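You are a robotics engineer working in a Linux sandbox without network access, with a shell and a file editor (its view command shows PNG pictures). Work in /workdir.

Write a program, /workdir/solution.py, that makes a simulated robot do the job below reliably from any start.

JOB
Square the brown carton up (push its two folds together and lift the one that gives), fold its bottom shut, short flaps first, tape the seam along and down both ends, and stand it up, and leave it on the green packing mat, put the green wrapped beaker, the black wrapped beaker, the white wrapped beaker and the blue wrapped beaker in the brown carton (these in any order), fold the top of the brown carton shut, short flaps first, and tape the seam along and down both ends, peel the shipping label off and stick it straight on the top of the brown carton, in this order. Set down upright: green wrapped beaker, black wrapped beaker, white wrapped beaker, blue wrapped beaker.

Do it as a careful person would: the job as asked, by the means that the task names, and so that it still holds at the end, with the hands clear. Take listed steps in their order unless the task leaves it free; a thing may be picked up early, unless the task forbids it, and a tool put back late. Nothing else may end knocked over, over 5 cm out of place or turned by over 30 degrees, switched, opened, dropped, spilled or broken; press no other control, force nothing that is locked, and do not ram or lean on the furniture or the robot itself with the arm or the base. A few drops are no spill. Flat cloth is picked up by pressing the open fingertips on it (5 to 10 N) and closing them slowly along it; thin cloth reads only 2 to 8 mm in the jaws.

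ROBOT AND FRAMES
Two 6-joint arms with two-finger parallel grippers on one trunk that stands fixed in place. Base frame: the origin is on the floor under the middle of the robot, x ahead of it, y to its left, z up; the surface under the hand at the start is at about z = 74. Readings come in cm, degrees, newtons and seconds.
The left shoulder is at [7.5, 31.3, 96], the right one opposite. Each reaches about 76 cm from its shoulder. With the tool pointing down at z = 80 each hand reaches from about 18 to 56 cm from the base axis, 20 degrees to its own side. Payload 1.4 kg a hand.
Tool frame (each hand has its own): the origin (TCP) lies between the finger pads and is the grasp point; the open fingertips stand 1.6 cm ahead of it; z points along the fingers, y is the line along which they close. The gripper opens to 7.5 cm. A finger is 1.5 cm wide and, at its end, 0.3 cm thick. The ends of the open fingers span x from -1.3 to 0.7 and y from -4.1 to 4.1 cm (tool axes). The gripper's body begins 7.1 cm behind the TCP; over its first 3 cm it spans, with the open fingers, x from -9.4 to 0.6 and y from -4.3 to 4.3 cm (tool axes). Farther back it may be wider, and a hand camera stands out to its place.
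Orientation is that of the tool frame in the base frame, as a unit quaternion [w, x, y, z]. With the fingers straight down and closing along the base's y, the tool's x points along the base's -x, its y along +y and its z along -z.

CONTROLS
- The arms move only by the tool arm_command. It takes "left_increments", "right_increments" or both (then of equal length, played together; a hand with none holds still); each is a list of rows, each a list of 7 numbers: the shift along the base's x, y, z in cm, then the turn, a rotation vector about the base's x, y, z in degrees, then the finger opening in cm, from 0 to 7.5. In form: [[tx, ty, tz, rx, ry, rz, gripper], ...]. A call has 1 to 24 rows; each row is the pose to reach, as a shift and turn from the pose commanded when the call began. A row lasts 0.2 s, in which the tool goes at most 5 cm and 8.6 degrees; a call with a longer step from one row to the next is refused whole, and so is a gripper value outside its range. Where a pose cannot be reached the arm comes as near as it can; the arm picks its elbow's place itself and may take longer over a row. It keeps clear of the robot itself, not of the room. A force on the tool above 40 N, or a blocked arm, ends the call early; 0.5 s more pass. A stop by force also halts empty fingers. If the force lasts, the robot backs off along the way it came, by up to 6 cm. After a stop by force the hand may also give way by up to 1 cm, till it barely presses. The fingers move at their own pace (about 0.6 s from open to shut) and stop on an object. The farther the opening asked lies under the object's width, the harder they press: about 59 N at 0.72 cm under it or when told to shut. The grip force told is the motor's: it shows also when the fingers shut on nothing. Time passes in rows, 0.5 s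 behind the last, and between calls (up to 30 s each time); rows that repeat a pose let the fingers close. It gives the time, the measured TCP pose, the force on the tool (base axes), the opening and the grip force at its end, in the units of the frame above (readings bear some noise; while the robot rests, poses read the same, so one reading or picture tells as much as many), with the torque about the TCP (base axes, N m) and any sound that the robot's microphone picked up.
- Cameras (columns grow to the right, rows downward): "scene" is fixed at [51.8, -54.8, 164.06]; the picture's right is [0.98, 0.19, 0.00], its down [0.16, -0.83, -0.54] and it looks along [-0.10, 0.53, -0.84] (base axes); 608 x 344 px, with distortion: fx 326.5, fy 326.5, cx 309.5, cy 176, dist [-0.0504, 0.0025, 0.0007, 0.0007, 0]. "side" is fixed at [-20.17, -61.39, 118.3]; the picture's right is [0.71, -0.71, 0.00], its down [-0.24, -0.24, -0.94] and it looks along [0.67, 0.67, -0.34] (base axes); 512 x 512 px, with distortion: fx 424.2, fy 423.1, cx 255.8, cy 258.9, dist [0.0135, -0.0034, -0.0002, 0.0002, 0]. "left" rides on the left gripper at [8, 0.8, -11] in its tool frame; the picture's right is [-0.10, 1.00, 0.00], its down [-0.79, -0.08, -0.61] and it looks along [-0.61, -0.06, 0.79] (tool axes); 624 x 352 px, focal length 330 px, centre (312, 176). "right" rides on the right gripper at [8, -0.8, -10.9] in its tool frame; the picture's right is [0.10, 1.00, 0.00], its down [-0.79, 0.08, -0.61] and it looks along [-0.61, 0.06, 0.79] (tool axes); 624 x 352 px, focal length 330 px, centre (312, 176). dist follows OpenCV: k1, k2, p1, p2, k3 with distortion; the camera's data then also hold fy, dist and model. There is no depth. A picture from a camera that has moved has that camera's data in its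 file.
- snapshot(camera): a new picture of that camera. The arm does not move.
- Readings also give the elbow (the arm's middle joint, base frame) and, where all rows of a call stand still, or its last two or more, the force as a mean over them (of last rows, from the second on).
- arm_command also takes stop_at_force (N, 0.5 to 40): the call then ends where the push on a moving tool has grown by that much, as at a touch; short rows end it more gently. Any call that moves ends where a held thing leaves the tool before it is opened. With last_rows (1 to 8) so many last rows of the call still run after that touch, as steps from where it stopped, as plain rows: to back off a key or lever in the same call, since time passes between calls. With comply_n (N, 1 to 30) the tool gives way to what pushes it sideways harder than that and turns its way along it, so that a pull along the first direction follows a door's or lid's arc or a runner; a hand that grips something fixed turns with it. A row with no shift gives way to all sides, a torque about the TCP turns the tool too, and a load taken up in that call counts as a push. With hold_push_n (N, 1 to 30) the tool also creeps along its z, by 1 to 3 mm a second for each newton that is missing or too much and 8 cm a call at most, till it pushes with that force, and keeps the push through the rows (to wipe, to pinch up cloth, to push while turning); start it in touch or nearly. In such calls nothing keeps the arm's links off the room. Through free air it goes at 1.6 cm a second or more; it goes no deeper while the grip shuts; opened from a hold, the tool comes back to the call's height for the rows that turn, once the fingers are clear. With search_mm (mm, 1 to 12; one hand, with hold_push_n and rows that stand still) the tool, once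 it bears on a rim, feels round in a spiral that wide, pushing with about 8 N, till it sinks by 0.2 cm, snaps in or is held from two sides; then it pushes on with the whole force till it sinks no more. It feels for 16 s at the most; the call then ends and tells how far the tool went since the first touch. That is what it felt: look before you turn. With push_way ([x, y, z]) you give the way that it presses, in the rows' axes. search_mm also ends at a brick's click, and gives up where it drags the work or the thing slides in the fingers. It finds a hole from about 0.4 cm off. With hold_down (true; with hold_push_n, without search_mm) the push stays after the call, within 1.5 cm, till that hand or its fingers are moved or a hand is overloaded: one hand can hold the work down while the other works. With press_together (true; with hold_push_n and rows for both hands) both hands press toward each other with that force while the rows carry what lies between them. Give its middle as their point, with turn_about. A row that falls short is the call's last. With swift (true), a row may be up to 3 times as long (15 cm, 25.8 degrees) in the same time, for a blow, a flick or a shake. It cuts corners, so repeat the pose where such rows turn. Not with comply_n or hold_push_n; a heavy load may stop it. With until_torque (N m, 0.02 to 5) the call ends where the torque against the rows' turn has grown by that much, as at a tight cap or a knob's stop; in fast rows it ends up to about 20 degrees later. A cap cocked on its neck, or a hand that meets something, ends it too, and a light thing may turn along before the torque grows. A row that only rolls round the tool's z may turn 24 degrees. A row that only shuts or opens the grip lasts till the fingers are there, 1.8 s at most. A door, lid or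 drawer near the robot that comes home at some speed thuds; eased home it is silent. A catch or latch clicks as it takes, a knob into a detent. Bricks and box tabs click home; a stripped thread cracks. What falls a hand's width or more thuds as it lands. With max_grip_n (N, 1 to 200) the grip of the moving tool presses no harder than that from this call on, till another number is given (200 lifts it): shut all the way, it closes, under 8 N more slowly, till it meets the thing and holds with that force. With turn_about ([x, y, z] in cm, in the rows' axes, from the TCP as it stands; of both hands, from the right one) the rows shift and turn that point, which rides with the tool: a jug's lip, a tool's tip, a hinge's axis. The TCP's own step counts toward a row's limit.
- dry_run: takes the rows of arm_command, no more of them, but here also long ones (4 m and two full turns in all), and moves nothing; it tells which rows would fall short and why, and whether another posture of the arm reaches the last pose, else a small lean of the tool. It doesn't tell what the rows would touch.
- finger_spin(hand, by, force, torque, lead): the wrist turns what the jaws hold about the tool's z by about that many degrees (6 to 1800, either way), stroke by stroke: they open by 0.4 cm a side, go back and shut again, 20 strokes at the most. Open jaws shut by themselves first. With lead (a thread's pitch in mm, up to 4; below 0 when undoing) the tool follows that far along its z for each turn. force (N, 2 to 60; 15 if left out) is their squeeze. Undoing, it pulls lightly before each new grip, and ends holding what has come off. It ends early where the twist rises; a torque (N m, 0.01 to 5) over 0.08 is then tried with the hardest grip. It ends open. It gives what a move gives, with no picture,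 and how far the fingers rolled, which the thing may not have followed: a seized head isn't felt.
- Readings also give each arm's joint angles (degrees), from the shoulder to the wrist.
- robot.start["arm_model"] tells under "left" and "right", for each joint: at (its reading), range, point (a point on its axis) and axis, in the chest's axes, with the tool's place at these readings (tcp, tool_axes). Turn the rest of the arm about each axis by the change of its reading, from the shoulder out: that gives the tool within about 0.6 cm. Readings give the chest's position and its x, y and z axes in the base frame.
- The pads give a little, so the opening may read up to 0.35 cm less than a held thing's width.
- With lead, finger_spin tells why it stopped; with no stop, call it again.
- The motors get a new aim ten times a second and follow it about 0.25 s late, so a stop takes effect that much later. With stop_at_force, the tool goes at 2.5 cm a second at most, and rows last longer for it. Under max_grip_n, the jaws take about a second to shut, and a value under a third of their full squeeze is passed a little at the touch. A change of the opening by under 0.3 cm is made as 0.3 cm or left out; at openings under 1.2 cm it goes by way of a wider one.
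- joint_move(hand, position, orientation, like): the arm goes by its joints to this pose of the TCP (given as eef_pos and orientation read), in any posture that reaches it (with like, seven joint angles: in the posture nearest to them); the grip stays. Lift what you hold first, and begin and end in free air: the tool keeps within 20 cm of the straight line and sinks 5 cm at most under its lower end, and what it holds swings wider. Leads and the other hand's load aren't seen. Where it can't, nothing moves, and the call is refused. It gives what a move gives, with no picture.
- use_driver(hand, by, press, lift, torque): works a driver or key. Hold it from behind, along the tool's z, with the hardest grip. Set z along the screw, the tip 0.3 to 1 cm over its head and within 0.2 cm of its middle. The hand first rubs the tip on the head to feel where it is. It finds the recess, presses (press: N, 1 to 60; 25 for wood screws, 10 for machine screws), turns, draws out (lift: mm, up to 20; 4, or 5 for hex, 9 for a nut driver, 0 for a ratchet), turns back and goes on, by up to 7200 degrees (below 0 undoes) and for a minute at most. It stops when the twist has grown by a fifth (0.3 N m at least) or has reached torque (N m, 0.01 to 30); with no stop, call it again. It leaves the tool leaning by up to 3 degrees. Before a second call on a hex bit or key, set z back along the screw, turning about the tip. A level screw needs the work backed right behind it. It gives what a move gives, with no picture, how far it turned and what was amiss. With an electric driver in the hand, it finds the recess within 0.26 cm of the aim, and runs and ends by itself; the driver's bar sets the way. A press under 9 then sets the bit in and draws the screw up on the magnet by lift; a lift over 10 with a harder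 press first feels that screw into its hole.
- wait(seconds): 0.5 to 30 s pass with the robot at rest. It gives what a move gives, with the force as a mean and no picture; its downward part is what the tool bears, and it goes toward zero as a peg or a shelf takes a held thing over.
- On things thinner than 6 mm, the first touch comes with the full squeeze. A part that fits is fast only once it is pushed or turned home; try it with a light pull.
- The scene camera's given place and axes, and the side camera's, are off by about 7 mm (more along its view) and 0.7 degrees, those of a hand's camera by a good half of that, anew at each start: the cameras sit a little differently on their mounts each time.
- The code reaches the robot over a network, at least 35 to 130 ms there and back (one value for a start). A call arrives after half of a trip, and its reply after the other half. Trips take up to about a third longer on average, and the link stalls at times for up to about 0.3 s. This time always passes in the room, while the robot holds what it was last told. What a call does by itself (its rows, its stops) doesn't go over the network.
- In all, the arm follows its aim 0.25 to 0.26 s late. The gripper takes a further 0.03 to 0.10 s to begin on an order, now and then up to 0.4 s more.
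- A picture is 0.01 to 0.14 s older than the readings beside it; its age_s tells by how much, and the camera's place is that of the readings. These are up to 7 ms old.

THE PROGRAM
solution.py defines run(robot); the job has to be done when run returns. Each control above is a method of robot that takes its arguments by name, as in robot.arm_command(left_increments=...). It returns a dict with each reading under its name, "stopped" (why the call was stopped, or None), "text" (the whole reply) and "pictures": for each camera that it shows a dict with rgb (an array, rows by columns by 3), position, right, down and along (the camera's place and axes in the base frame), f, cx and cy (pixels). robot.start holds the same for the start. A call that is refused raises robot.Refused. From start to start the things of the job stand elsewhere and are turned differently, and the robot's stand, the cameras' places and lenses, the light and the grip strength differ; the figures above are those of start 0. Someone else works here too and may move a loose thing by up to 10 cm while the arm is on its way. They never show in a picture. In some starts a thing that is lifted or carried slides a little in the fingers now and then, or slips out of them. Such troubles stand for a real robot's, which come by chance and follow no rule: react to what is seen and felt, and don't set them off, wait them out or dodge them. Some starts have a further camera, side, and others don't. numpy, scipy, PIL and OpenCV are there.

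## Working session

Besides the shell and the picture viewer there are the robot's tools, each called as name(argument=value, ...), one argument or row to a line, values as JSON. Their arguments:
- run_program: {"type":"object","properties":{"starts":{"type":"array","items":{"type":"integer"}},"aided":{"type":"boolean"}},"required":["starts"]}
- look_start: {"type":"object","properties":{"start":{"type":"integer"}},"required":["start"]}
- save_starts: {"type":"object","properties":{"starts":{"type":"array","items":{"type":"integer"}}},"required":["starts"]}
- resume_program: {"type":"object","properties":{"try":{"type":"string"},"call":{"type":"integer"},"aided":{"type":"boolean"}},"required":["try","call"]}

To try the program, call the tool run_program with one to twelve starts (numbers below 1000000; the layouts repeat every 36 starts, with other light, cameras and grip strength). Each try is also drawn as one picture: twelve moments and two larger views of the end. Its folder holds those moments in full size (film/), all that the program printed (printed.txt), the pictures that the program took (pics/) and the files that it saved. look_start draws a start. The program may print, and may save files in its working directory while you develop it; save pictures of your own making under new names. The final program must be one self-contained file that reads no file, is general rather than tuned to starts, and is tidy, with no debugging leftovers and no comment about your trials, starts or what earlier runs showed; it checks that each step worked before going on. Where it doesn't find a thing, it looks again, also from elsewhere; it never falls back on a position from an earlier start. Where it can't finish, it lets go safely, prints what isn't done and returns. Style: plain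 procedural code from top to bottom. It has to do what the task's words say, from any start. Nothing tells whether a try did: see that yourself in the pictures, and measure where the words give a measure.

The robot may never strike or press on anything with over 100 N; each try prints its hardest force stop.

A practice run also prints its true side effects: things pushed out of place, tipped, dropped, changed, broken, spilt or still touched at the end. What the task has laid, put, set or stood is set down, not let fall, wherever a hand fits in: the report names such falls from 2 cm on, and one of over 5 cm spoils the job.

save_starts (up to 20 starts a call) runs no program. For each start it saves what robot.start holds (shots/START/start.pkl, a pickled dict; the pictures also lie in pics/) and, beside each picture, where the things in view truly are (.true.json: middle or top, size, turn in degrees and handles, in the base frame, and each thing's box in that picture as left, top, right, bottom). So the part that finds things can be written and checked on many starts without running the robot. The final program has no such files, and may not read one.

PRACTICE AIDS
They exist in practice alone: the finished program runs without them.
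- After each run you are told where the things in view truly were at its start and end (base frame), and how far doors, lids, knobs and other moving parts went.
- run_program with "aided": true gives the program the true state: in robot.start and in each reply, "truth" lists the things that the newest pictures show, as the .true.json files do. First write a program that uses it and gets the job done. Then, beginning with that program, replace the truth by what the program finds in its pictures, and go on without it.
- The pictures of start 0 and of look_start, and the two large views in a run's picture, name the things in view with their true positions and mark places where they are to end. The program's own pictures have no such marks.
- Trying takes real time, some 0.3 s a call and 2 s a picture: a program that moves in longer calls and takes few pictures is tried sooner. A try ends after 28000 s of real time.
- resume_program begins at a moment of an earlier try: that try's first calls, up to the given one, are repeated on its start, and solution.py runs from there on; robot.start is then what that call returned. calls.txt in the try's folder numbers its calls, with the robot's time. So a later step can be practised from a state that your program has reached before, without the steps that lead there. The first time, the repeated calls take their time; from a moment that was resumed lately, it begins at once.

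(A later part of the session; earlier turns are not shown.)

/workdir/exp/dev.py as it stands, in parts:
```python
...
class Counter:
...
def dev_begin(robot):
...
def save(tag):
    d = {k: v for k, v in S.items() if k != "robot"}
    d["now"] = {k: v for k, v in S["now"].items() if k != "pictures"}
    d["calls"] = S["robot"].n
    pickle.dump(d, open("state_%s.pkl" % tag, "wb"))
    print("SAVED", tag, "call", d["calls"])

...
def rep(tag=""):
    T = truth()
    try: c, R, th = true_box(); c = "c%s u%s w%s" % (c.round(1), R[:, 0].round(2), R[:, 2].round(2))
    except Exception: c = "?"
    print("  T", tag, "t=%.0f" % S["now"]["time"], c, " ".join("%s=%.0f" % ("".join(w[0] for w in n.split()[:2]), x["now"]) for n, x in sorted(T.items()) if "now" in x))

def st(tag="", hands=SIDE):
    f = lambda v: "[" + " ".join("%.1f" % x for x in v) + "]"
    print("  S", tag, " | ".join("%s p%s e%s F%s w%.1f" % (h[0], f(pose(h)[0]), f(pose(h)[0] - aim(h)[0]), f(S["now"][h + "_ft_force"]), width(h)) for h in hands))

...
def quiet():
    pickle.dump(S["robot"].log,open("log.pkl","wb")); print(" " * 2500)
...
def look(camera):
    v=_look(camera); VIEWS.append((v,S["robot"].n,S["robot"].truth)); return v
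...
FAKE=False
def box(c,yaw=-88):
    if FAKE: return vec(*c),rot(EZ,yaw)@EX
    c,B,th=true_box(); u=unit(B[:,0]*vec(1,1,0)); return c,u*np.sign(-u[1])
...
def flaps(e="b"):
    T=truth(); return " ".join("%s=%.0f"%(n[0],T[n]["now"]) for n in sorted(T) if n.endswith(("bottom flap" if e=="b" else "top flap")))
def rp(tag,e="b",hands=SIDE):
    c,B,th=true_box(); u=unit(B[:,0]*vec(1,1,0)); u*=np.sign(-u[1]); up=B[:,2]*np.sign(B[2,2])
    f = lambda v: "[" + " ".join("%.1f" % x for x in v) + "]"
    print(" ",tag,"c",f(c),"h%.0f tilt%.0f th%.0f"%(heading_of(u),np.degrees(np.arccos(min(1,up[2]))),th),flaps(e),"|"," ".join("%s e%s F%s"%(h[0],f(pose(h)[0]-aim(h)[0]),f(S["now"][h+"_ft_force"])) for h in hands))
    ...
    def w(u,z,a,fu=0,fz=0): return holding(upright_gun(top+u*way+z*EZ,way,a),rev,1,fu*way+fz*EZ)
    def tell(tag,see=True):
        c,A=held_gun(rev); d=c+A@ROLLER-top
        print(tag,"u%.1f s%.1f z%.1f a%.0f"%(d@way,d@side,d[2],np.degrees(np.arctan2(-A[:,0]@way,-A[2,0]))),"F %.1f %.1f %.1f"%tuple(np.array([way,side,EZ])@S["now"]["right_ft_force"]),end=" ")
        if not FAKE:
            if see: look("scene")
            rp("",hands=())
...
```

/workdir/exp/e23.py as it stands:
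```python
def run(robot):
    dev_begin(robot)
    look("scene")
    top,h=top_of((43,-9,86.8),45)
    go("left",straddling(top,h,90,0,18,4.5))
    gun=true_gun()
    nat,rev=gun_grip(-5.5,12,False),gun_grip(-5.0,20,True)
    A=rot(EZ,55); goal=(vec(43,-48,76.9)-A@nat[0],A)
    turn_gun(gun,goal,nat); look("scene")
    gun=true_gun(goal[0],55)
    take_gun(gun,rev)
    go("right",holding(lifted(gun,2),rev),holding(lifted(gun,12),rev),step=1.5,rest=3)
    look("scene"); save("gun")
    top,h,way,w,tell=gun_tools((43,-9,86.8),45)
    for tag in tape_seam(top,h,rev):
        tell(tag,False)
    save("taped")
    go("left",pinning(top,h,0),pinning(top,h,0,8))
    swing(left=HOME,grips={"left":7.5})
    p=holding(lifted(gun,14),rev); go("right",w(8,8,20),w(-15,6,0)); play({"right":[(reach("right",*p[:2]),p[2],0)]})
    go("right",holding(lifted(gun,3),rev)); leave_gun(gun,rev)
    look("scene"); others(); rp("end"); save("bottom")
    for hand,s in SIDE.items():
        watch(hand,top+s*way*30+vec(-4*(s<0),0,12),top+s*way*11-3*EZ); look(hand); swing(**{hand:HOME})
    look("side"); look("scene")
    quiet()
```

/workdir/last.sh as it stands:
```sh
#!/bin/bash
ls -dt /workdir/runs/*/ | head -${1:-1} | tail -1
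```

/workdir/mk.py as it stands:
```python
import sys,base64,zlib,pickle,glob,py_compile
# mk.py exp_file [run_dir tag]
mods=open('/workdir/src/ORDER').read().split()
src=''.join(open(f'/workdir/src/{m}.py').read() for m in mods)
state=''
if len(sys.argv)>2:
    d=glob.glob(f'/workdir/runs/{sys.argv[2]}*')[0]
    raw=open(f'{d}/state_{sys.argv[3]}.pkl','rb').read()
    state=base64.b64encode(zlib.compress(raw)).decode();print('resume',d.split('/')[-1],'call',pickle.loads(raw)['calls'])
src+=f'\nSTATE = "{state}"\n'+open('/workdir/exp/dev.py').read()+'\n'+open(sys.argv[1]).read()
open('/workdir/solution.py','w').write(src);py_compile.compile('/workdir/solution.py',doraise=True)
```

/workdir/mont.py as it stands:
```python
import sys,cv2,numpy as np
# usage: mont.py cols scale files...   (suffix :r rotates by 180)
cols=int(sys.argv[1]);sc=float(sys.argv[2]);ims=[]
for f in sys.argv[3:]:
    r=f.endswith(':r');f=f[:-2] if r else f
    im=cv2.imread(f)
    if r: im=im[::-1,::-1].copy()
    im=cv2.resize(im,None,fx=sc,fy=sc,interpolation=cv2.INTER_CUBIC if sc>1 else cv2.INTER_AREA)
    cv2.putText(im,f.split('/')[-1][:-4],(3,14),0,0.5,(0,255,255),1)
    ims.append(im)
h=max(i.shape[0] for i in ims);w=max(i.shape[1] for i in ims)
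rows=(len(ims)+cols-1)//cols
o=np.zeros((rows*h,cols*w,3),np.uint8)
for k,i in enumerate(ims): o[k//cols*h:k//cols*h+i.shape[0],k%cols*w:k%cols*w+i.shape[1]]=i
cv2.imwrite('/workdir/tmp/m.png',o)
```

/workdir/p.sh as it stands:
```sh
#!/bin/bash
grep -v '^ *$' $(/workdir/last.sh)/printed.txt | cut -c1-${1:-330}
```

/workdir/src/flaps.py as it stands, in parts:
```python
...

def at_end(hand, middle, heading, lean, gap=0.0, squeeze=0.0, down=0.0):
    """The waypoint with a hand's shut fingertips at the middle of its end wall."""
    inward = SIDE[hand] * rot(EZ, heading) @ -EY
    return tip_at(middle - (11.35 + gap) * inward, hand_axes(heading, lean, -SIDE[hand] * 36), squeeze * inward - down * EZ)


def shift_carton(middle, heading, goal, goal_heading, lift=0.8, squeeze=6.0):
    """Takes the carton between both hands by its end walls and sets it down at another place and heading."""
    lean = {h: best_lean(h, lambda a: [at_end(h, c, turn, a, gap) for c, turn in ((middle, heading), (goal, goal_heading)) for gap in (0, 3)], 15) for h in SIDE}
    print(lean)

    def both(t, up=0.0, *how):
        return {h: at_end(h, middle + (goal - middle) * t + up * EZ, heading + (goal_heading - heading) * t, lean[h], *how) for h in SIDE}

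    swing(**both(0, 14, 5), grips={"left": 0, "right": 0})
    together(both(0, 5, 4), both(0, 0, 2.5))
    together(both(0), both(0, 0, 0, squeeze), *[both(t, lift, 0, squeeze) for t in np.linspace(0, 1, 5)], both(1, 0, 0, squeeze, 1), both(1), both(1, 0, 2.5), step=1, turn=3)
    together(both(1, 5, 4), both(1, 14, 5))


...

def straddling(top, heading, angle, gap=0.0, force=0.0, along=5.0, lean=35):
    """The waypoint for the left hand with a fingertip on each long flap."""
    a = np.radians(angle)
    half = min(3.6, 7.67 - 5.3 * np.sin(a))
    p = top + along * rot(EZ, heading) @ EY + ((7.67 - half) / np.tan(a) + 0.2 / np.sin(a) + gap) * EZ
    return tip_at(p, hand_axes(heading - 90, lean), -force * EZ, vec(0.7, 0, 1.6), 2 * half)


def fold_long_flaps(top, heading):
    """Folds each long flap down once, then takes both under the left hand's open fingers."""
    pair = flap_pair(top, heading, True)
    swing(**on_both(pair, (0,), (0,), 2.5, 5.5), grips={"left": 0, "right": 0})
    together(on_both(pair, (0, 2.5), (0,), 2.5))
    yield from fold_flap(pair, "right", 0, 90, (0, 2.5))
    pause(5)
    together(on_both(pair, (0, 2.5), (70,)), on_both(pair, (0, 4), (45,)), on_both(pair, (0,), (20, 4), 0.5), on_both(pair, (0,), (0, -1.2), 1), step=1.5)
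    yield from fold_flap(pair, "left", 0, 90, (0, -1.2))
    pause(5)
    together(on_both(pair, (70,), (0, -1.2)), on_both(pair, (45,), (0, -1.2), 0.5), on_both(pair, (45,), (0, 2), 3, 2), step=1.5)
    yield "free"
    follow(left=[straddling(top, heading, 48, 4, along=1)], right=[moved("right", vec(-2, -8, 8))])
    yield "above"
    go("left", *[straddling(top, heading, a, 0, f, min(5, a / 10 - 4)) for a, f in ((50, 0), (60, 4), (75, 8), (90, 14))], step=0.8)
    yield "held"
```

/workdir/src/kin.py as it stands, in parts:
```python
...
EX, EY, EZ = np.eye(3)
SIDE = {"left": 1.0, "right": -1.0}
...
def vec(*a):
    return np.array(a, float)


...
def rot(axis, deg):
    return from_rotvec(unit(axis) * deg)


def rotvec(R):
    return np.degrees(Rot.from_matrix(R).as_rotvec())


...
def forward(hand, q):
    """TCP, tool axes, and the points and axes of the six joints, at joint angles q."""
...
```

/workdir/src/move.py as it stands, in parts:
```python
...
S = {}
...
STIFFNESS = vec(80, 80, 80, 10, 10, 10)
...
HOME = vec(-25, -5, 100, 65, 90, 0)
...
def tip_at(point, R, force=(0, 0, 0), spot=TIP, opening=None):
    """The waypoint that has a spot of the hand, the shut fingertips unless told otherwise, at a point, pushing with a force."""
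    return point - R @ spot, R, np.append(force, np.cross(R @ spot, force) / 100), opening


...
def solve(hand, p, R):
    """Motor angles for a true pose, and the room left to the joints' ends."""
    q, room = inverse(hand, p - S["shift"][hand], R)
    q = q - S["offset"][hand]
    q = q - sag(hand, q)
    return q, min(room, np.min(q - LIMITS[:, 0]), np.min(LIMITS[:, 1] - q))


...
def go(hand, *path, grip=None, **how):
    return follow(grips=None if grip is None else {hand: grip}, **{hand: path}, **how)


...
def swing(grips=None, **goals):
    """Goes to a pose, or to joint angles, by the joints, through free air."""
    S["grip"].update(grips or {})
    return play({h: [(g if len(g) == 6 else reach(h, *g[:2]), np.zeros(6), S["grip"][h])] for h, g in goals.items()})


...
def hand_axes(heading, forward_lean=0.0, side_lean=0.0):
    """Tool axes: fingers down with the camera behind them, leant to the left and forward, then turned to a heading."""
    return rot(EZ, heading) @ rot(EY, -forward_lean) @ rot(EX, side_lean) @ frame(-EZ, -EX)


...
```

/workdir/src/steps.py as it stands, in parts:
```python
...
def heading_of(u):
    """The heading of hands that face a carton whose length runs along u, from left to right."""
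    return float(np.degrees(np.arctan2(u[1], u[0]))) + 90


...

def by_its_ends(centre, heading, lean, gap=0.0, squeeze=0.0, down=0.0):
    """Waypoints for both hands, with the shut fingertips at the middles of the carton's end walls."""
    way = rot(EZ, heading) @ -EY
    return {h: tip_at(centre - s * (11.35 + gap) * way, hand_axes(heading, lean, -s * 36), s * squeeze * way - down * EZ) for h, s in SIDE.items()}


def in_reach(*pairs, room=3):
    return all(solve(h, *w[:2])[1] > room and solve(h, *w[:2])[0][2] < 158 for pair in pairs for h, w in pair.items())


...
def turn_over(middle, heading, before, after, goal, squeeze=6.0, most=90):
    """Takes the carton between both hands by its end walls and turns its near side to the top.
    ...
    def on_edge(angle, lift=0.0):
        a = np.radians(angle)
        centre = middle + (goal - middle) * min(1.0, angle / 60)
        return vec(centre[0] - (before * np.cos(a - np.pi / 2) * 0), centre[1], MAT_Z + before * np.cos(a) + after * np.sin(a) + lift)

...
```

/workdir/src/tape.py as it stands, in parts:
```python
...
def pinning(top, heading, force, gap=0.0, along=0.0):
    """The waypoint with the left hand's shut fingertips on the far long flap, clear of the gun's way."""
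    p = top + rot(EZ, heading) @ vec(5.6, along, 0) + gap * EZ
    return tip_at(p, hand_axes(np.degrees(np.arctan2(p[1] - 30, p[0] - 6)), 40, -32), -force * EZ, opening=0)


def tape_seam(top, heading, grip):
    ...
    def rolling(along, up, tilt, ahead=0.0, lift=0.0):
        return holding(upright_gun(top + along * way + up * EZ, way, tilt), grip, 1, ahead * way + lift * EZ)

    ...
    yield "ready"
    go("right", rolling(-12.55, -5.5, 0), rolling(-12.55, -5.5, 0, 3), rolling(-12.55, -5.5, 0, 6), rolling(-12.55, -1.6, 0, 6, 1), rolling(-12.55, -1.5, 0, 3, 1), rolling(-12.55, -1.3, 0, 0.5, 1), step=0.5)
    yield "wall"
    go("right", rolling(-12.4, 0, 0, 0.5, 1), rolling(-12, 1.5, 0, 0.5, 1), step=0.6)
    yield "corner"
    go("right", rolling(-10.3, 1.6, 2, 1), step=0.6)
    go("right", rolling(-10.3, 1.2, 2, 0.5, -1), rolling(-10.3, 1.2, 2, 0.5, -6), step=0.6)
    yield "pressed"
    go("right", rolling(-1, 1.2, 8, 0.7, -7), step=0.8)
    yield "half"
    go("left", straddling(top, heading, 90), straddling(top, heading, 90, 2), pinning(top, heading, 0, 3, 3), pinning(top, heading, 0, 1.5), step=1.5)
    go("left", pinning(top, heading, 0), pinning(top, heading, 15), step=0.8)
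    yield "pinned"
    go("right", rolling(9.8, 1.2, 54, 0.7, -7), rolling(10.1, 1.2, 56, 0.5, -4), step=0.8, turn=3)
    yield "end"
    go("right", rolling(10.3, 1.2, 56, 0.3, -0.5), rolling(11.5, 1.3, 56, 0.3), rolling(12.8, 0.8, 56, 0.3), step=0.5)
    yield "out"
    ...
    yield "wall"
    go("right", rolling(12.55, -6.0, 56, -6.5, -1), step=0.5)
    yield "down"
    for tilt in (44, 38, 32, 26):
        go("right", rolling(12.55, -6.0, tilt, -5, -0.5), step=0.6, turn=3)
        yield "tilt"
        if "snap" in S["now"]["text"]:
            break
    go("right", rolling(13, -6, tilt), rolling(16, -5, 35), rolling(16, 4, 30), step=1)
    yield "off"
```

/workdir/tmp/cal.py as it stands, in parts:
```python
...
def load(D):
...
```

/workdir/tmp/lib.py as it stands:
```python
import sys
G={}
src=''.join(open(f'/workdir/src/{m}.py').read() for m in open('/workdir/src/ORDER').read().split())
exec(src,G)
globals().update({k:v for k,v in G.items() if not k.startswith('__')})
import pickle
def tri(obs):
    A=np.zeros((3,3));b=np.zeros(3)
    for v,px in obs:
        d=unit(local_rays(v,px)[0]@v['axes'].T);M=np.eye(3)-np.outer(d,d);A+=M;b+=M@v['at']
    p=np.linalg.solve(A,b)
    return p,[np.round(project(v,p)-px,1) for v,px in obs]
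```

View /workdir/tmp/m.png

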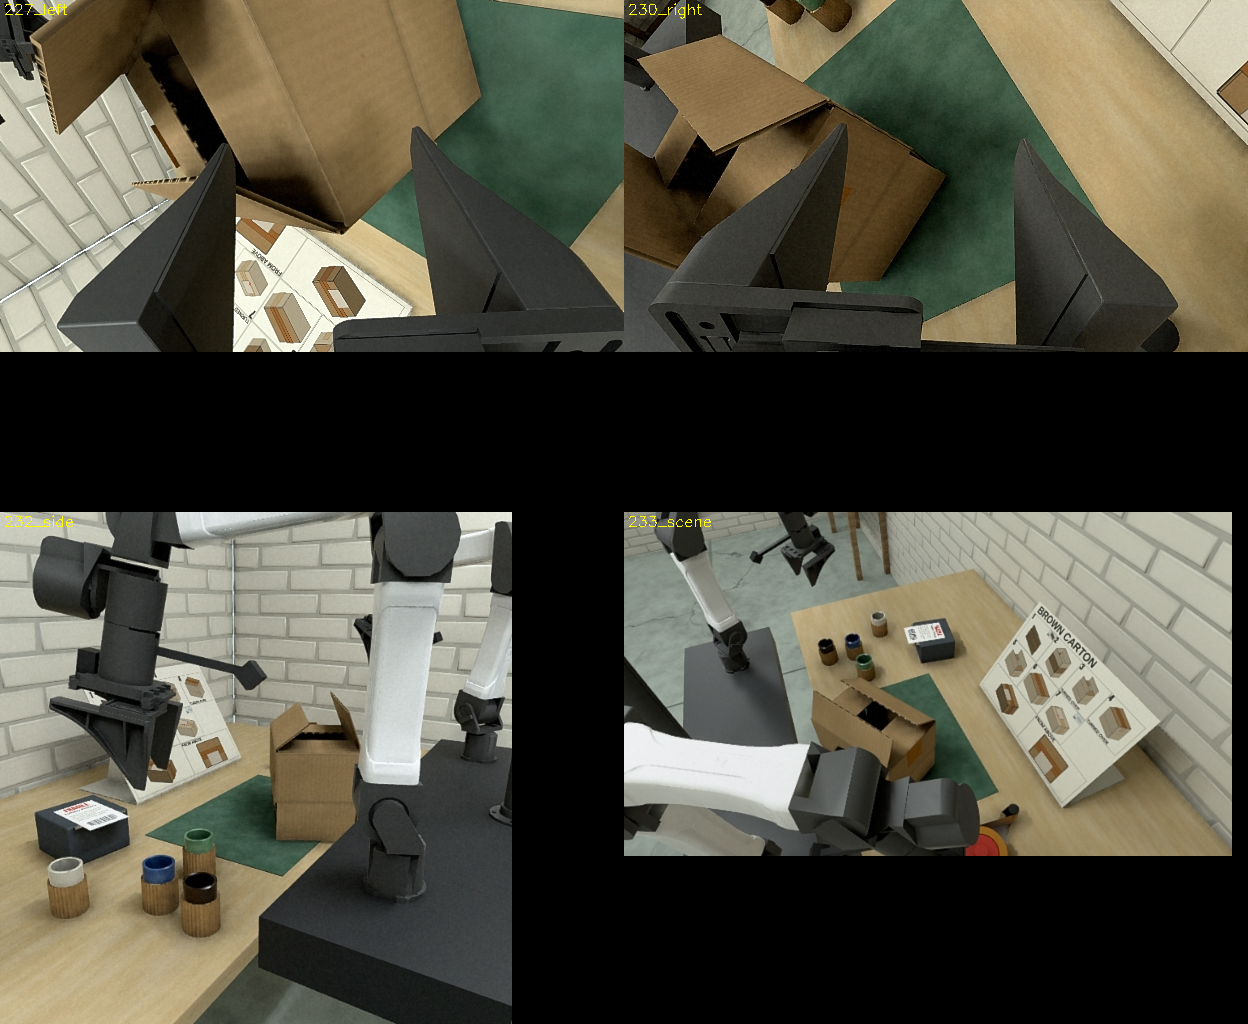

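```bash
cd /workdir && cat > tmp/b1.py <<'E'
exec(open('/workdir/tmp/lib.py').read())
S.update(pickle.load(open('/workdir/runs/064_start1/state_held.pkl','rb')))
def lead(h,w,tag):
    q=solve(h,*w[:2])[0]; p,R,P,A=forward(h,q); push=w[2]
    l=np.degrees((np.cross(p-P,push[:3])/100+push[3:])*A).sum(1)/STIFFNESS
    p2,R2=forward(h,q+l)[:2]
    print(tag,'q',q.round(),'lead',l.round(1),'dp %.1f dR %.1f'%(np.linalg.norm(p2-p),np.linalg.norm(rotvec(R2@R.T))))
top=vec(43,-9,92)
for f in (14,18): lead('left',straddling(top,48,90,0,f),'str%d'%f)
for l in (25,15,5): lead('left',straddling(top,48,90,0,18,5,l),'str18 l%d'%l)
lead('left',pinning(top,48,15),'pin15')
t=vec(41,-8,92); R=hand_axes(15,0,-25)@rot(EZ,90); lead('left',tip_at(t+5*rot(EZ,15)@EY,R,-20*EZ,vec(-1,0,1.6)),'old20')
u=rot(EZ,-87)@EX; m=vec(45.8,-9,74.2)
lead('left',tip_at(m-18.6*u,hand_axes(3,15,-22),24*u-6*EZ),'openL'); lead('right',tip_at(m+18.6*u,hand_axes(3,15,3),-24*u),'openR')
E
python3 tmp/b1.py; grep -h "blocked" runs/*/printed.txt | cut -c1-100 | sort | uniq -c | sort -rn | head; grep -l blocked runs/*/printed.txt; grep -n "140\b" runs/068_start1/calls.txt | cut -c1-300
```

```text
str14 q [48. 22. 91. 28. 91.  7.] lead [ 0.   4.7  3.7  9.5  0.1 -0.2] dp 9.2 dR 17.9
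str18 q [48. 22. 91. 28. 91.  7.] lead [ 0.   6.   4.7 12.2  0.1 -0.2] dp 11.7 dR 23.0
str18 l25 q [47. 32. 74. 46. 90.  7.] lead [ 0.   6.   4.2  7.9  0.5 -0.3] dp 9.3 dR 18.1
str18 l15 q [47. 45. 50. 66. 89.  7.] lead [ 0.   6.   3.6  3.3  0.8 -0.3] dp 7.3 dR 12.9
str18 l5 q [47. 65. 13. 93. 88.  7.] lead [ 0.   5.8  2.8 -1.4  1.1 -0.2] dp 5.8 dR 7.3
pin15 q [ 29.  37.  75.  31.  48. -10.] lead [ 0.   5.4  3.7  7.8  7.9 -1.7] dp 9.7 dR 17.7
old20 q [ 41.  27.  82.  46.  74. -29.] lead [ 0.   6.5  4.7  8.9  3.5 -0.1] dp 10.0 dR 20.4
openL q [ 19.  41. 107.   7.  73.  24.] lead [  6.5   0.4  -1.6 -10.  -17.7   5.2] dp 10.9 dR 22.8
openR q [ 3. 45. 94. 32. 88. -2.] lead [  7.    0.    0.1   0.3 -25.1   6.2] dp 12.6 dR 26.2
      1 stopped: stopped in row 2 (right hand): the arm was blocked; the commanded pose is now the measured 
      1 L6 R8 up1.5 th2.0 [10 2.0 z0.0 r0.3][10 2.0 z0.6 r1.1][14 2.0 z0.6 r1.3][18 2.0 z0.5 r1.0][22 2.1 z0
      1    #80 stops so far: 1 / stopped in row 2 (right hand): the arm was blocked; the commanded pose is n
      1    #141 stopped in row 8 (left hand): the arm was blocked (hand on something outside); the commanded
      1    #140 stopped in row 5 (left hand): the arm was blocked (hand on something outside); the commanded
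      1    #140 stopped in row 4 (left hand): the arm was blocked (hand on something outside); the commanded
runs/009_start1/printed.txt
runs/028_start1/printed.txt
runs/065_start1/printed.txt
runs/068_start1/printed.txt
140:140 325.9 s arm_command
```

```bash
cd /workdir && grep -h -B1 -A1 "blocked" runs/028_start1/printed.txt runs/009_start1/printed.txt | cut -c1-420; python3 - <<'E'
s=open('src/flaps.py').read()
s=s.replace('''    return tip_at(p, hand_axes(heading - 90, lean), -force * EZ, vec(0.7, 0, 1.6), 2 * half)''','''    return tip_at(p, hand_axes(heading - 90, lean), -force * (EZ + 0.25 * rot(EZ, heading) @ EY), vec(0.7, 0, 1.6), 2 * half)''')
s=s.replace("force=0.0, along=5.0, lean=35)","force=0.0, along=4.0, lean=35)")
s=s.replace("straddling(top, heading, 48, 4, along=1)","straddling(top, heading, 48, 4, along=2)").replace("min(5, a / 10 - 4)) for a, f in ((50, 0), (60, 4), (75, 8), (90, 14))","min(4, a / 20 - 0.5)) for a, f in ((50, 0), (60, 4), (75, 8), (90, 15))")
open('src/flaps.py','w').write(s)
s=open('src/tape.py').read()
s=s.replace("rolling(-1, 1.2, 8, 0.7, -7)","rolling(-2, 1.2, 8, 0.7, -7)")
open('src/tape.py','w').write(s)
s=open('exp/e23.py').read()
s=s.replace('''    go("left",straddling(top,h,90,0,18,4.5))\n''','''    go("left",straddling(top,h,90,0,15)); look("scene"); rp("held") if not FAKE else 0\n''')
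s=s.replace('''        tell(tag,False)\n''','''        tell(tag,False)\n        if S["now"]["stopped"]: return quiet()\n''')
open('exp/e23.py','w').write(s)
E
python3 mk.py exp/e23.py 064 held && python3 fake.py | tail -3 | cut -c1-200
```

```text
L14 R8 up1.5 th2.0 [10 2.0 z0.0 r0.0][10 2.0 z0.8 r1.1][14 2.0 z0.8 r1.2][18 6.3 z1.1 r1.2]
L6 R8 up1.5 th2.0 [10 2.0 z0.0 r0.3][10 2.0 z0.6 r1.1][14 2.0 z0.6 r1.3][18 2.0 z0.5 r1.0][22 2.1 z0.5 r1.1]   #101 stopped in row 4 (left hand): the arm was blocked (hand on something outside); the commanded pose is now the measured one
[26 2.0 z0.0 r1.0][30 2.0 z0.0 r3.6]
--
  T  t=98 [48.1, 0.2, 79.5] -73.0 28 bb=0 bw=178 ft=0 lb=0 lt=0 lw=2 rb=-0 rw=2
   #80 stops so far: 1 / stopped in row 2 (right hand): the arm was blocked; the commanded pose is now the measured one
stopped: stopped in row 2 (right hand): the arm was blocked; the commanded pose is now the measured one
  S 100 l p[44.9 10.9 75.8] e[0.1 2.1 0.8] F[0.0 0.1 -0.2] w0.0 | r p[57.6 -19.6 95.0] e[0.0 0.0 0.0] F[-1.3 0.3 0.2] w0.0
resume 064_start1 call 138
ready u-16.8 s2.3 z-2.0 a5 F 1.3 0.2 -0.5 wall u-14.2 s2.6 z3.4 a5 F 1.3 0.2 -0.5 corner u-12.8 s2.4 z6.0 a4 F 1.3 0.2 -0.5 pressed u-9.7 s-1.2 z-0.8 a1 F 1.3 0.2 -0.5 half u-0.5 s-2.1 z-1.0 a6 F 1.3 
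fake ok
```

resume_program(
  try="064_start1",
  call=138,
  aided=true,
)

```text
start 1: the program ran to its end; ended at 459 s after 55 calls; force stops 0; side effects: none; picture: runs/069_start1/film.png
truly, at the start (base frame, cm): brown carton middle [45.6, -1.2, 74.4], turned -87.0 degrees; green packing mat top [42.5, -5.0, 74.2], turned -90.0 degrees; green wrapped beaker middle [39.5, 22.9, 77.6], turned 113.0 degrees; brown carton inside top [41.1, -1.4, 82.0], turned -87.0 degrees; black wrapped beaker middle [30.7, 34.4, 77.6], turned -84.0 degrees; white wrapped beaker middle [49.7, 40.9, 77.6], turned -169.0 degrees; blue wrapped beaker middle [38.9, 33.4, 77.6], turned 131.0 degrees; shipping label middle [60.2, 26.6, 81.5], turned -99.0 degrees; brown carton left bottom flap middle [37.0, 2.0, 75.0], turned to 0.0 degrees (shut 90.0, open 0.0); brown carton front bottom flap middle [36.7, -1.6, 74.4], turned to 0.0 degrees (shut 90.0, open 0.0); brown carton left wall middle [45.4, 2.3, 75.0], turned to 2.0 degrees (shut 90.0, open 0.0); brown carton back bottom flap middle [37.4, -16.5, 75.3], turned to 0.0 degrees (shut 90.0, open 0.0); brown carton back wall middle [46.3, -16.1, 75.3], turned to 178.0 degrees (shut 90.0, open 0.0); brown carton left top flap middle [53.9, 2.7, 75.0], turned to 0.0 degrees (shut 90.0, open 0.0); brown carton front top flap middle [54.5, -0.8, 74.4], turned to 0.0 degrees (shut 90.0, open 0.0); brown carton right wall middle [46.5, -19.7, 74.6], turned to 2.0 degrees (shut 90.0, open 0.0)
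truly, at the end (base frame, cm): brown carton middle [37.6, -14.3, 86.8], turned -42.0 degrees; green wrapped beaker middle [39.5, 22.9, 77.6], turned 113.0 degrees; brown carton inside top [42.7, -8.6, 91.3], turned -42.0 degrees; black wrapped beaker middle [30.7, 34.4, 77.6], turned -84.0 degrees; white wrapped beaker middle [49.7, 40.9, 77.6], turned -169.0 degrees; blue wrapped beaker middle [38.9, 33.4, 77.6], turned 131.0 degrees; shipping label middle [60.2, 26.6, 81.5], turned -99.0 degrees; red tape gun middle [44.2, -42.1, 76.9], turned 54.0 degrees; brown carton front bottom flap middle [40.1, -11.5, 91.9], turned to 90.3 degrees (shut 90.0, open 0.0); brown carton right bottom flap middle [48.5, -13.6, 91.5], turned to 90.0 degrees (shut 90.0, open 0.0); brown carton right wall middle [51.2, -16.3, 86.8], turned to 87.5 degrees (shut 90.0, open 0.0); brown carton front top flap middle [37.6, -14.3, 78.0], turned to 1.2 degrees (shut 90.0, open 0.0); brown carton back bottom flap middle [45.8, -6.2, 91.9], turned to 90.3 degrees (shut 90.0, open 0.0); brown carton left bottom flap middle [37.4, -4.0, 91.5], turned to 90.0 degrees (shut 90.0, open 0.0); brown carton right top flap middle [51.2, -16.3, 78.4], turned to -0.0 degrees (shut 90.0, open 0.0); label feeder middle [62.8, 26.2, 77.7], turned -99.0 degrees
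truly, parts that move: brown carton left bottom flap turns from 90 (shut) to 0 (open) degrees: 0 at the start, 0 to 90 on the way, 90 at the end; brown carton front bottom flap turns from 90 (shut) to 0 (open) degrees: 0 at the start, 0 to 90.3 on the way, 90.3 at the end; brown carton left wall turns from 90 (shut) to 0 (open) degrees: 2 at the start, 2 to 87.5 on the way, 87.5 at the end; brown carton back bottom flap turns from 90 (shut) to 0 (open) degrees: 0 at the start, 0 to 90.3 on the way, 90.3 at the end; brown carton back wall turns from 90 (shut) to 0 (open) degrees: 178 at the start, 92.5 to 178 on the way, 92.5 at the end; brown carton left top flap turns from 90 (shut) to 0 (open) degrees: 0 at the start, 0 to 0 on the way, -0 at the end; brown carton front top flap turns from 90 (shut) to 0 (open) degrees: 0 at the start, 0 to 1.2 on the way, 1.2 at the end; brown carton right wall turns from 90 (shut) to 0 (open) degrees: 2 at the start, 2 to 87.5 on the way, 87.5 at the end
```

```bash
cd /workdir && ./p.sh 150; d=$(./last.sh)/pics; python3 mont.py 2 1 $(ls $d/*.png | tail -4)
```

```text
  held c [42.9 -8.8 86.8] h48 tilt0 th87 b=89 f=90 l=90 r=90 | l e[1.1 -0.8 -0.7] F[1.2 0.4 9.1] r e[-0.1 -0.0 -0.2] F[-0.4 0.1 -0.2]
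SAVED gun call 155
ready u-14.5 s-0.3 z-5.9 a-1 F -1.6 1.2 -2.7    c [42.9 -8.8 86.8] h48 tilt0 th88 b=89 f=90 l=90 r=90 | 
   #159 heard: rip, rip
wall u-12.9 s0.0 z-1.1 a1 F -0.6 0.3 -4.7    c [42.9 -8.8 86.8] h48 tilt0 th88 b=89 f=90 l=90 r=90 | 
corner u-11.4 s-0.0 z1.6 a-1 F -0.0 0.1 -5.3    c [42.9 -8.8 86.8] h48 tilt0 th88 b=89 f=90 l=90 r=90 | 
   #162 heard: rip
pressed u-9.0 s-0.4 z0.6 a-0 F -1.3 -0.3 4.0    c [42.9 -8.8 86.8] h48 tilt0 th88 b=90 f=90 l=90 r=90 | 
   #163 heard: rip, rip
half u-2.0 s-0.4 z0.8 a8 F -1.2 -0.4 2.5    c [42.9 -8.8 86.8] h48 tilt0 th88 b=90 f=90 l=90 r=90 | 
pinned u-1.9 s-0.4 z0.7 a7 F -1.7 0.5 3.4    c [42.9 -8.8 86.8] h48 tilt0 th88 b=90 f=90 l=90 r=90 | 
   #166 heard: rip, rip, rip
   #167 heard: rip, rip
end u10.3 s0.1 z1.1 a56 F -1.6 -0.4 -0.8    c [42.9 -8.8 86.8] h48 tilt0 th88 b=90 f=90 l=90 r=90 | 
out u13.0 s0.0 z0.7 a56 F -0.7 -1.5 -4.2    c [42.9 -8.8 86.8] h48 tilt0 th88 b=90 f=90 l=90 r=90 | 
over u12.7 s-0.0 z-0.5 a56 F -0.3 -0.5 -2.9    c [42.9 -8.8 86.8] h48 tilt0 th88 b=90 f=90 l=90 r=90 | 
   #170 heard: rip
wall u12.0 s-0.2 z-0.3 a57 F 6.4 0.8 -3.2    c [42.9 -8.8 86.8] h48 tilt0 th88 b=90 f=90 l=90 r=90 | 
   #171 heard: rip
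down u12.2 s-0.4 z-5.9 a56 F 5.7 0.1 -2.9    c [42.9 -8.8 86.8] h48 tilt0 th88 b=90 f=90 l=90 r=90 | 
tilt u12.0 s-0.3 z-5.9 a44 F 5.4 -0.3 -5.7    c [42.9 -8.8 86.8] h48 tilt0 th88 b=90 f=90 l=90 r=90 | 
   #173 heard: snap
tilt u12.1 s-0.3 z-5.8 a38 F 6.2 -0.5 -4.6    c [42.9 -8.8 86.8] h48 tilt0 th88 b=90 f=90 l=90 r=90 | 
   #174 the left forearm leant on something, up to 5 N
off u14.9 s-3.3 z0.8 a34 F -0.5 -4.8 -10.9    c [42.9 -8.8 86.8] h48 tilt0 th88 b=90 f=90 l=90 r=90 | 
SAVED taped call 174
   #175 the left forearm leant on something, up to 5 N
     {'name': 'red tape gun', 'centre': [44.2, -42.1, 76.9], 'yaw': 54.0, 'tilt': 0, 'foot_top_z': [74.0, 79.8], 'handles': [[40.2, -50.7, 76.9]]}
  end c [42.9 -8.8 86.8] h48 tilt0 th88 b=90 f=90 r=90 | l e[-0.1 0.1 -0.0] F[0.9 0.8 0.2] r e[-0.0 0.0 -0.3] F[-0.2 0.5 -1.2]
SAVED bottom call 185
poor view -20.129217835723033
```

View /workdir/tmp/m.png

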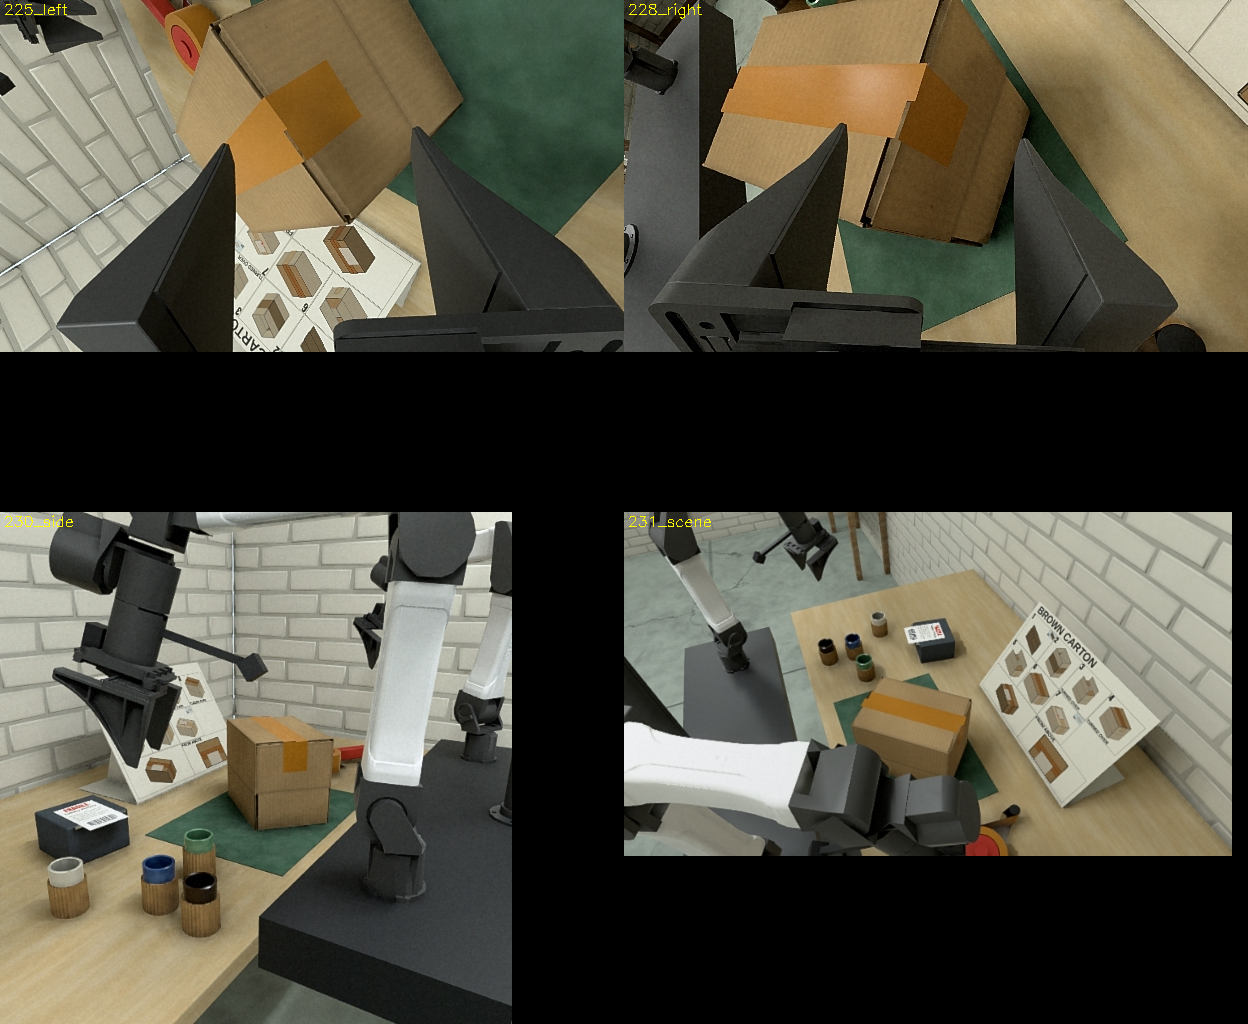

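```bash
cd /workdir
python3 - <<'E'
s=open('src/tape.py').read()
s=s.replace('''    go("right", rolling(13, -6, tilt), rolling(16, -5, 35), rolling(16, 4, 30), step=1)
    yield "off"
''','''    go("right", rolling(13, -6, tilt), rolling(15, -5.5, 38), step=1)
    go("left", pinning(top, heading, 0), pinning(top, heading, 0, 8))
    swing(left=HOME)
    go("right", rolling(15, 4, 30), rolling(6, 6, 15), rolling(-16, 6, 0))
    yield "off"
''')
open('src/tape.py','w').write(s)
s=open('src/steps.py').read()
a=s.index('def by_its_ends'); b=s.index('def in_reach')
s=s[:a]+'''def at_end(hand, middle, heading, lean, gap=0.0, squeeze=0.0, down=0.0):
    """The waypoint with a hand's shut fingertips at the middle of its end wall."""
    inward = SIDE[hand] * rot(EZ, heading) @ -EY
    return tip_at(middle - (11.35 + gap) * inward, hand_axes(heading, lean, -SIDE[hand] * 36), squeeze * inward - down * EZ)


def by_its_ends(*how):
    return {h: at_end(h, *how) for h in SIDE}


'''+s[b:]
s=s.replace("centre[0] - (before * np.cos(a - np.pi / 2) * 0)","centre[0]")
open('src/steps.py','w').write(s)
s=open('src/flaps.py').read()
a=s.index('def at_end'); b=s.index('def shift_carton')
s=s[:a]+s[b:]
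open('src/flaps.py','w').write(s)
E
cat > exp/e25.py <<'E'
def run(robot):
    dev_begin(robot)
    look("scene")
    c,u=box((43,-9,86.8),-42)
    W=vec(43,-9,0)
    shift_carton(c,heading_of(u),W+86.8*EZ,0); look("scene"); rep("shifted")
    c,u=box((43,-9,86.8),-90)
    for tag in turn_over(c,heading_of(u),12.6,7.85,W): rep(tag); st()
    look("scene"); rep("lying"); save("lying")
    c,u=box((43,-9,82.05),-90)
    for tag in turn_over(c,heading_of(u),7.85,5.3,W): rep(tag); st()
    look("scene"); rep("upright"); save("upright")
    quiet()
E
python3 mk.py exp/e25.py 069 bottom && python3 fake.py | tail -8 | cut -c1-200; python3 - <<'E'
import pickle
L=pickle.load(open('/workdir/tmp/layouts.pkl','rb'))
print(type(L), L[0] if isinstance(L,list) else list(L.items())[0])
E
```

```text
resume 069_start1 call 185
{'left': 16, 'right': 68}
lean 70 -12
lean 70 -14
fake ok
<class 'list'> {'brown carton': {'name': 'brown carton', 'centre': [45.6, -10.3, 74.4], 'size': [22.0, 10.1, 0.4], 'yaw': -103.0, 'tilt': 0, 'foot_top_z': [74.2, 74.5], 'box': [64, 216, 94, 259]}, 'green packing mat': {'name': 'green packing mat', 'top': [42.5, -15.0, 74.2], 'size': [42.0, 29.0], 'yaw': -90.0}, 'green wrapped beaker': {'name': 'green wrapped beaker', 'centre': [32.6, 9.9, 77.6], 'size': [5.3, 5.3, 7.2], 'yaw': 178.0, 'tilt': 0, 'foot_top_z': [74.0, 81.2], 'box': [7, 135, 89, 200]}, 'brown carton inside': {'name': 'brown carton inside', 'top': [41.3, -9.3, 82.0], 'size': [20.8, 13.8], 'yaw': -103.0}, 'black wrapped beaker': {'name': 'black wrapped beaker', 'centre': [27.8, 25.4, 77.6], 'size': [5.3, 5.3, 7.2], 'yaw': -72.0, 'tilt': 0, 'foot_top_z': [74.0, 81.2], 'box': [93, 75, 173, 147]}, 'white wrapped beaker': {'name': 'white wrapped beaker', 'centre': [36.7, 29.8, 77.6], 'size': [5.3, 5.3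, 7.2], 'yaw': -124.0, 'tilt': 0, 'foot_top_z': [74.0, 81.2], 'box': [175, 136, 223, 194]}, 'blue wrapped beaker': {'name': 'blue wrapped beaker', 'centre': [44.7, 17.3, 77.6], 'size': [5.3, 5.3, 7.2], 'yaw': -78.0, 'tilt': 0, 'foot_top_z': [74.0, 81.2], 'box': [120, 197, 171, 248]}, 'shipping label': {'name': 'shipping label', 'centre': [53.5, 19.0, 81.5], 'size': [7.6, 11.4, 0.0], 'yaw': -90.0, 'tilt': 0, 'foot_top_z': [81.4, 81.6]}, 'brown carton left bottom flap': {'name': 'brown carton left bottom flap', 'centre': [38.1, -5.0, 75.0], 'handles': [[34.7, -6.7, 75.1]], 'moves': 'turns', 'axis': [-0.22, -0.97, 0.03], 'pivot': [41.9, -5.9, 75.0], 'now': 0.0, 'shut_open': [90.0, 0.0], 'box': [0, 181, 65, 221]}, 'brown carton front bottom flap': {'name': 'brown carton front bottom flap', 'centre': [37.0, -8.3, 74.4], 'handles': [[34.9, -4.2, 74.4]], 'moves': 'turns', 'axis': [0.22, 0.97, 0.0], 'pivot': [40.7, -9.2, 74.4], 'now': 0.0, 'shut_open': [90.0, 0.0], 'box': [0, 176, 66, 217]}, 'brown carton back bottom flap': {'name': 'brown carton back bottom flap', 'centre': [33.6, -23.0, 75.3], 'handles': [[29.9, -25.8, 75.3]], 'moves': 'turns', 'axis': [-0.22, -0.97, 0.0], 'pivot': [37.3, -23.8, 75.3], 'now': 0.0, 'shut_open': [90.0, 0.0]}, 'brown carton left wall': {'name': 'brown carton left wall', 'centre': [46.4, -6.9, 75.0], 'moves': 'turns', 'axis': [-0.97, 0.22, 0.0], 'pivot': [44.7, -14.2, 75.1], 'now': 2.0, 'shut_open': [90.0, 0.0], 'box': [0, 219, 92, 259]}, 'brown carton right bottom flap': {'name': 'brown carton right bottom flap', 'centre': [33.2, -26.5, 74.6], 'handles': [[30.9, -23.5, 74.6]], 'moves': 'turns', 'axis': [0.22, 0.97, -0.03], 'pivot': [36.9, -27.3, 74.6], 'now': -0.0, 'shut_open': [90.0, 0.0]}, 'brown carton back wall': {'name': 'brown carton back wall',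 'centre': [42.3, -24.9, 75.3], 'moves': 'turns', 'axis': [-0.97, 0.22, 0.0], 'pivot': [39.8, -35.7, 75.1], 'now': 178.0, 'shut_open': [90.0, 0.0], 'box': [0, 249, 10, 259]}, 'brown carton right wall': {'name': 'brown carton right wall', 'centre': [41.5, -28.4, 74.6], 'moves': 'turns', 'axis': [-0.97, 0.22, 0.0], 'pivot': [43.2, -21.0, 74.5], 'now': 2.0, 'shut_open': [90.0, 0.0]}, 'brown carton left top flap': {'name': 'brown carton left top flap', 'centre': [54.7, -8.8, 75.0], 'handles': [[57.6, -9.5, 75.0]], 'moves': 'turns', 'axis': [0.22, 0.97, -0.03], 'pivot': [51.0, -7.9, 75.0], 'now': 0.0, 'shut_open': [90.0, 0.0], 'box': [10, 257, 100, 285]}}
```

resume_program(
  try="069_start1",
  call=185,
  aided=true,
)

```text
start 1: the program ran to its end; ended at 520 s after 26 calls; force stops 0; side effects: none; picture: runs/070_start1/film.png
truly, at the start (base frame, cm): brown carton middle [45.6, -1.2, 74.4], turned -87.0 degrees; green packing mat top [42.5, -5.0, 74.2], turned -90.0 degrees; green wrapped beaker middle [39.5, 22.9, 77.6], turned 113.0 degrees; brown carton inside top [41.1, -1.4, 82.0], turned -87.0 degrees; black wrapped beaker middle [30.7, 34.4, 77.6], turned -84.0 degrees; white wrapped beaker middle [49.7, 40.9, 77.6], turned -169.0 degrees; blue wrapped beaker middle [38.9, 33.4, 77.6], turned 131.0 degrees; shipping label middle [60.2, 26.6, 81.5], turned -99.0 degrees; brown carton left bottom flap middle [37.0, 2.0, 75.0], turned to 0.0 degrees (shut 90.0, open 0.0); brown carton front bottom flap middle [36.7, -1.6, 74.4], turned to 0.0 degrees (shut 90.0, open 0.0); brown carton left wall middle [45.4, 2.3, 75.0], turned to 2.0 degrees (shut 90.0, open 0.0); brown carton back bottom flap middle [37.4, -16.5, 75.3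], turned to 0.0 degrees (shut 90.0, open 0.0); brown carton back wall middle [46.3, -16.1, 75.3], turned to 178.0 degrees (shut 90.0, open 0.0); brown carton left top flap middle [53.9, 2.7, 75.0], turned to 0.0 degrees (shut 90.0, open 0.0); brown carton front top flap middle [54.5, -0.8, 74.4], turned to 0.0 degrees (shut 90.0, open 0.0); brown carton right wall middle [46.5, -19.7, 74.6], turned to 2.0 degrees (shut 90.0, open 0.0)
truly, at the end (base frame, cm): brown carton middle [57.6, -9.1, 79.4], turned -92.0 degrees; green wrapped beaker middle [39.5, 22.9, 77.6], turned 113.0 degrees; brown carton inside top [49.9, -8.7, 75.0], turned -92.0 degrees; black wrapped beaker middle [30.7, 34.4, 77.6], turned -84.0 degrees; white wrapped beaker middle [49.7, 40.9, 77.6], turned -169.0 degrees; blue wrapped beaker middle [38.9, 33.4, 77.6], turned 131.0 degrees; shipping label middle [60.2, 26.6, 81.5], turned -99.0 degrees; brown carton right top flap middle [49.5, -20.2, 87.9], turned to -0.0 degrees (shut 90.0, open 0.0); brown carton left top flap middle [50.4, 2.1, 87.9], turned to -0.0 degrees (shut 90.0, open 0.0); brown carton left wall middle [50.4, 2.1, 79.4], turned to 87.5 degrees (shut 90.0, open 0.0); brown carton right wall middle [49.4, -20.2, 79.4], turned to 87.5 degrees (shut 90.0, open 0.0); brown carton back top flap middle [42.3, -9.0, 88.3], turned to 1.3 degrees (shut 90.0, open 0.0); brown carton back wall middle [42.2, -9.0, 79.4], turned to 92.5 degrees (shut 90.0, open 0.0); red tape gun middle [44.2, -42.1, 76.9], turned 54.0 degrees; brown carton left bottom flap middle [50.4, -1.7, 74.8], turned to 89.9 degrees (shut 90.0, open 0.0); brown carton right bottom flap middle [49.5, -16.4, 74.8], turned to 89.9 degrees (shut 90.0, open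 0.0)
truly, parts that move: brown carton left bottom flap turns from 90 (shut) to 0 (open) degrees: 0 at the start, 0 to 90 on the way, 89.9 at the end; brown carton front bottom flap turns from 90 (shut) to 0 (open) degrees: 0 at the start, 0 to 90.3 on the way, 90.2 at the end; brown carton left wall turns from 90 (shut) to 0 (open) degrees: 2 at the start, 2 to 87.5 on the way, 87.5 at the end; brown carton back bottom flap turns from 90 (shut) to 0 (open) degrees: 0 at the start, 0 to 90.3 on the way, 90.2 at the end; brown carton back wall turns from 90 (shut) to 0 (open) degrees: 178 at the start, 92.5 to 178 on the way, 92.5 at the end; brown carton left top flap turns from 90 (shut) to 0 (open) degrees: 0 at the start, 0 to 0 on the way, -0 at the end; brown carton front top flap turns from 90 (shut) to 0 (open) degrees: 0 at the start, 0 to 1.2 on the way, 0.4 at the end; brown carton right wall turns from 90 (shut) to 0 (open) degrees: 2 at the start, 2 to 87.5 on the way, 87.5 at the end
```

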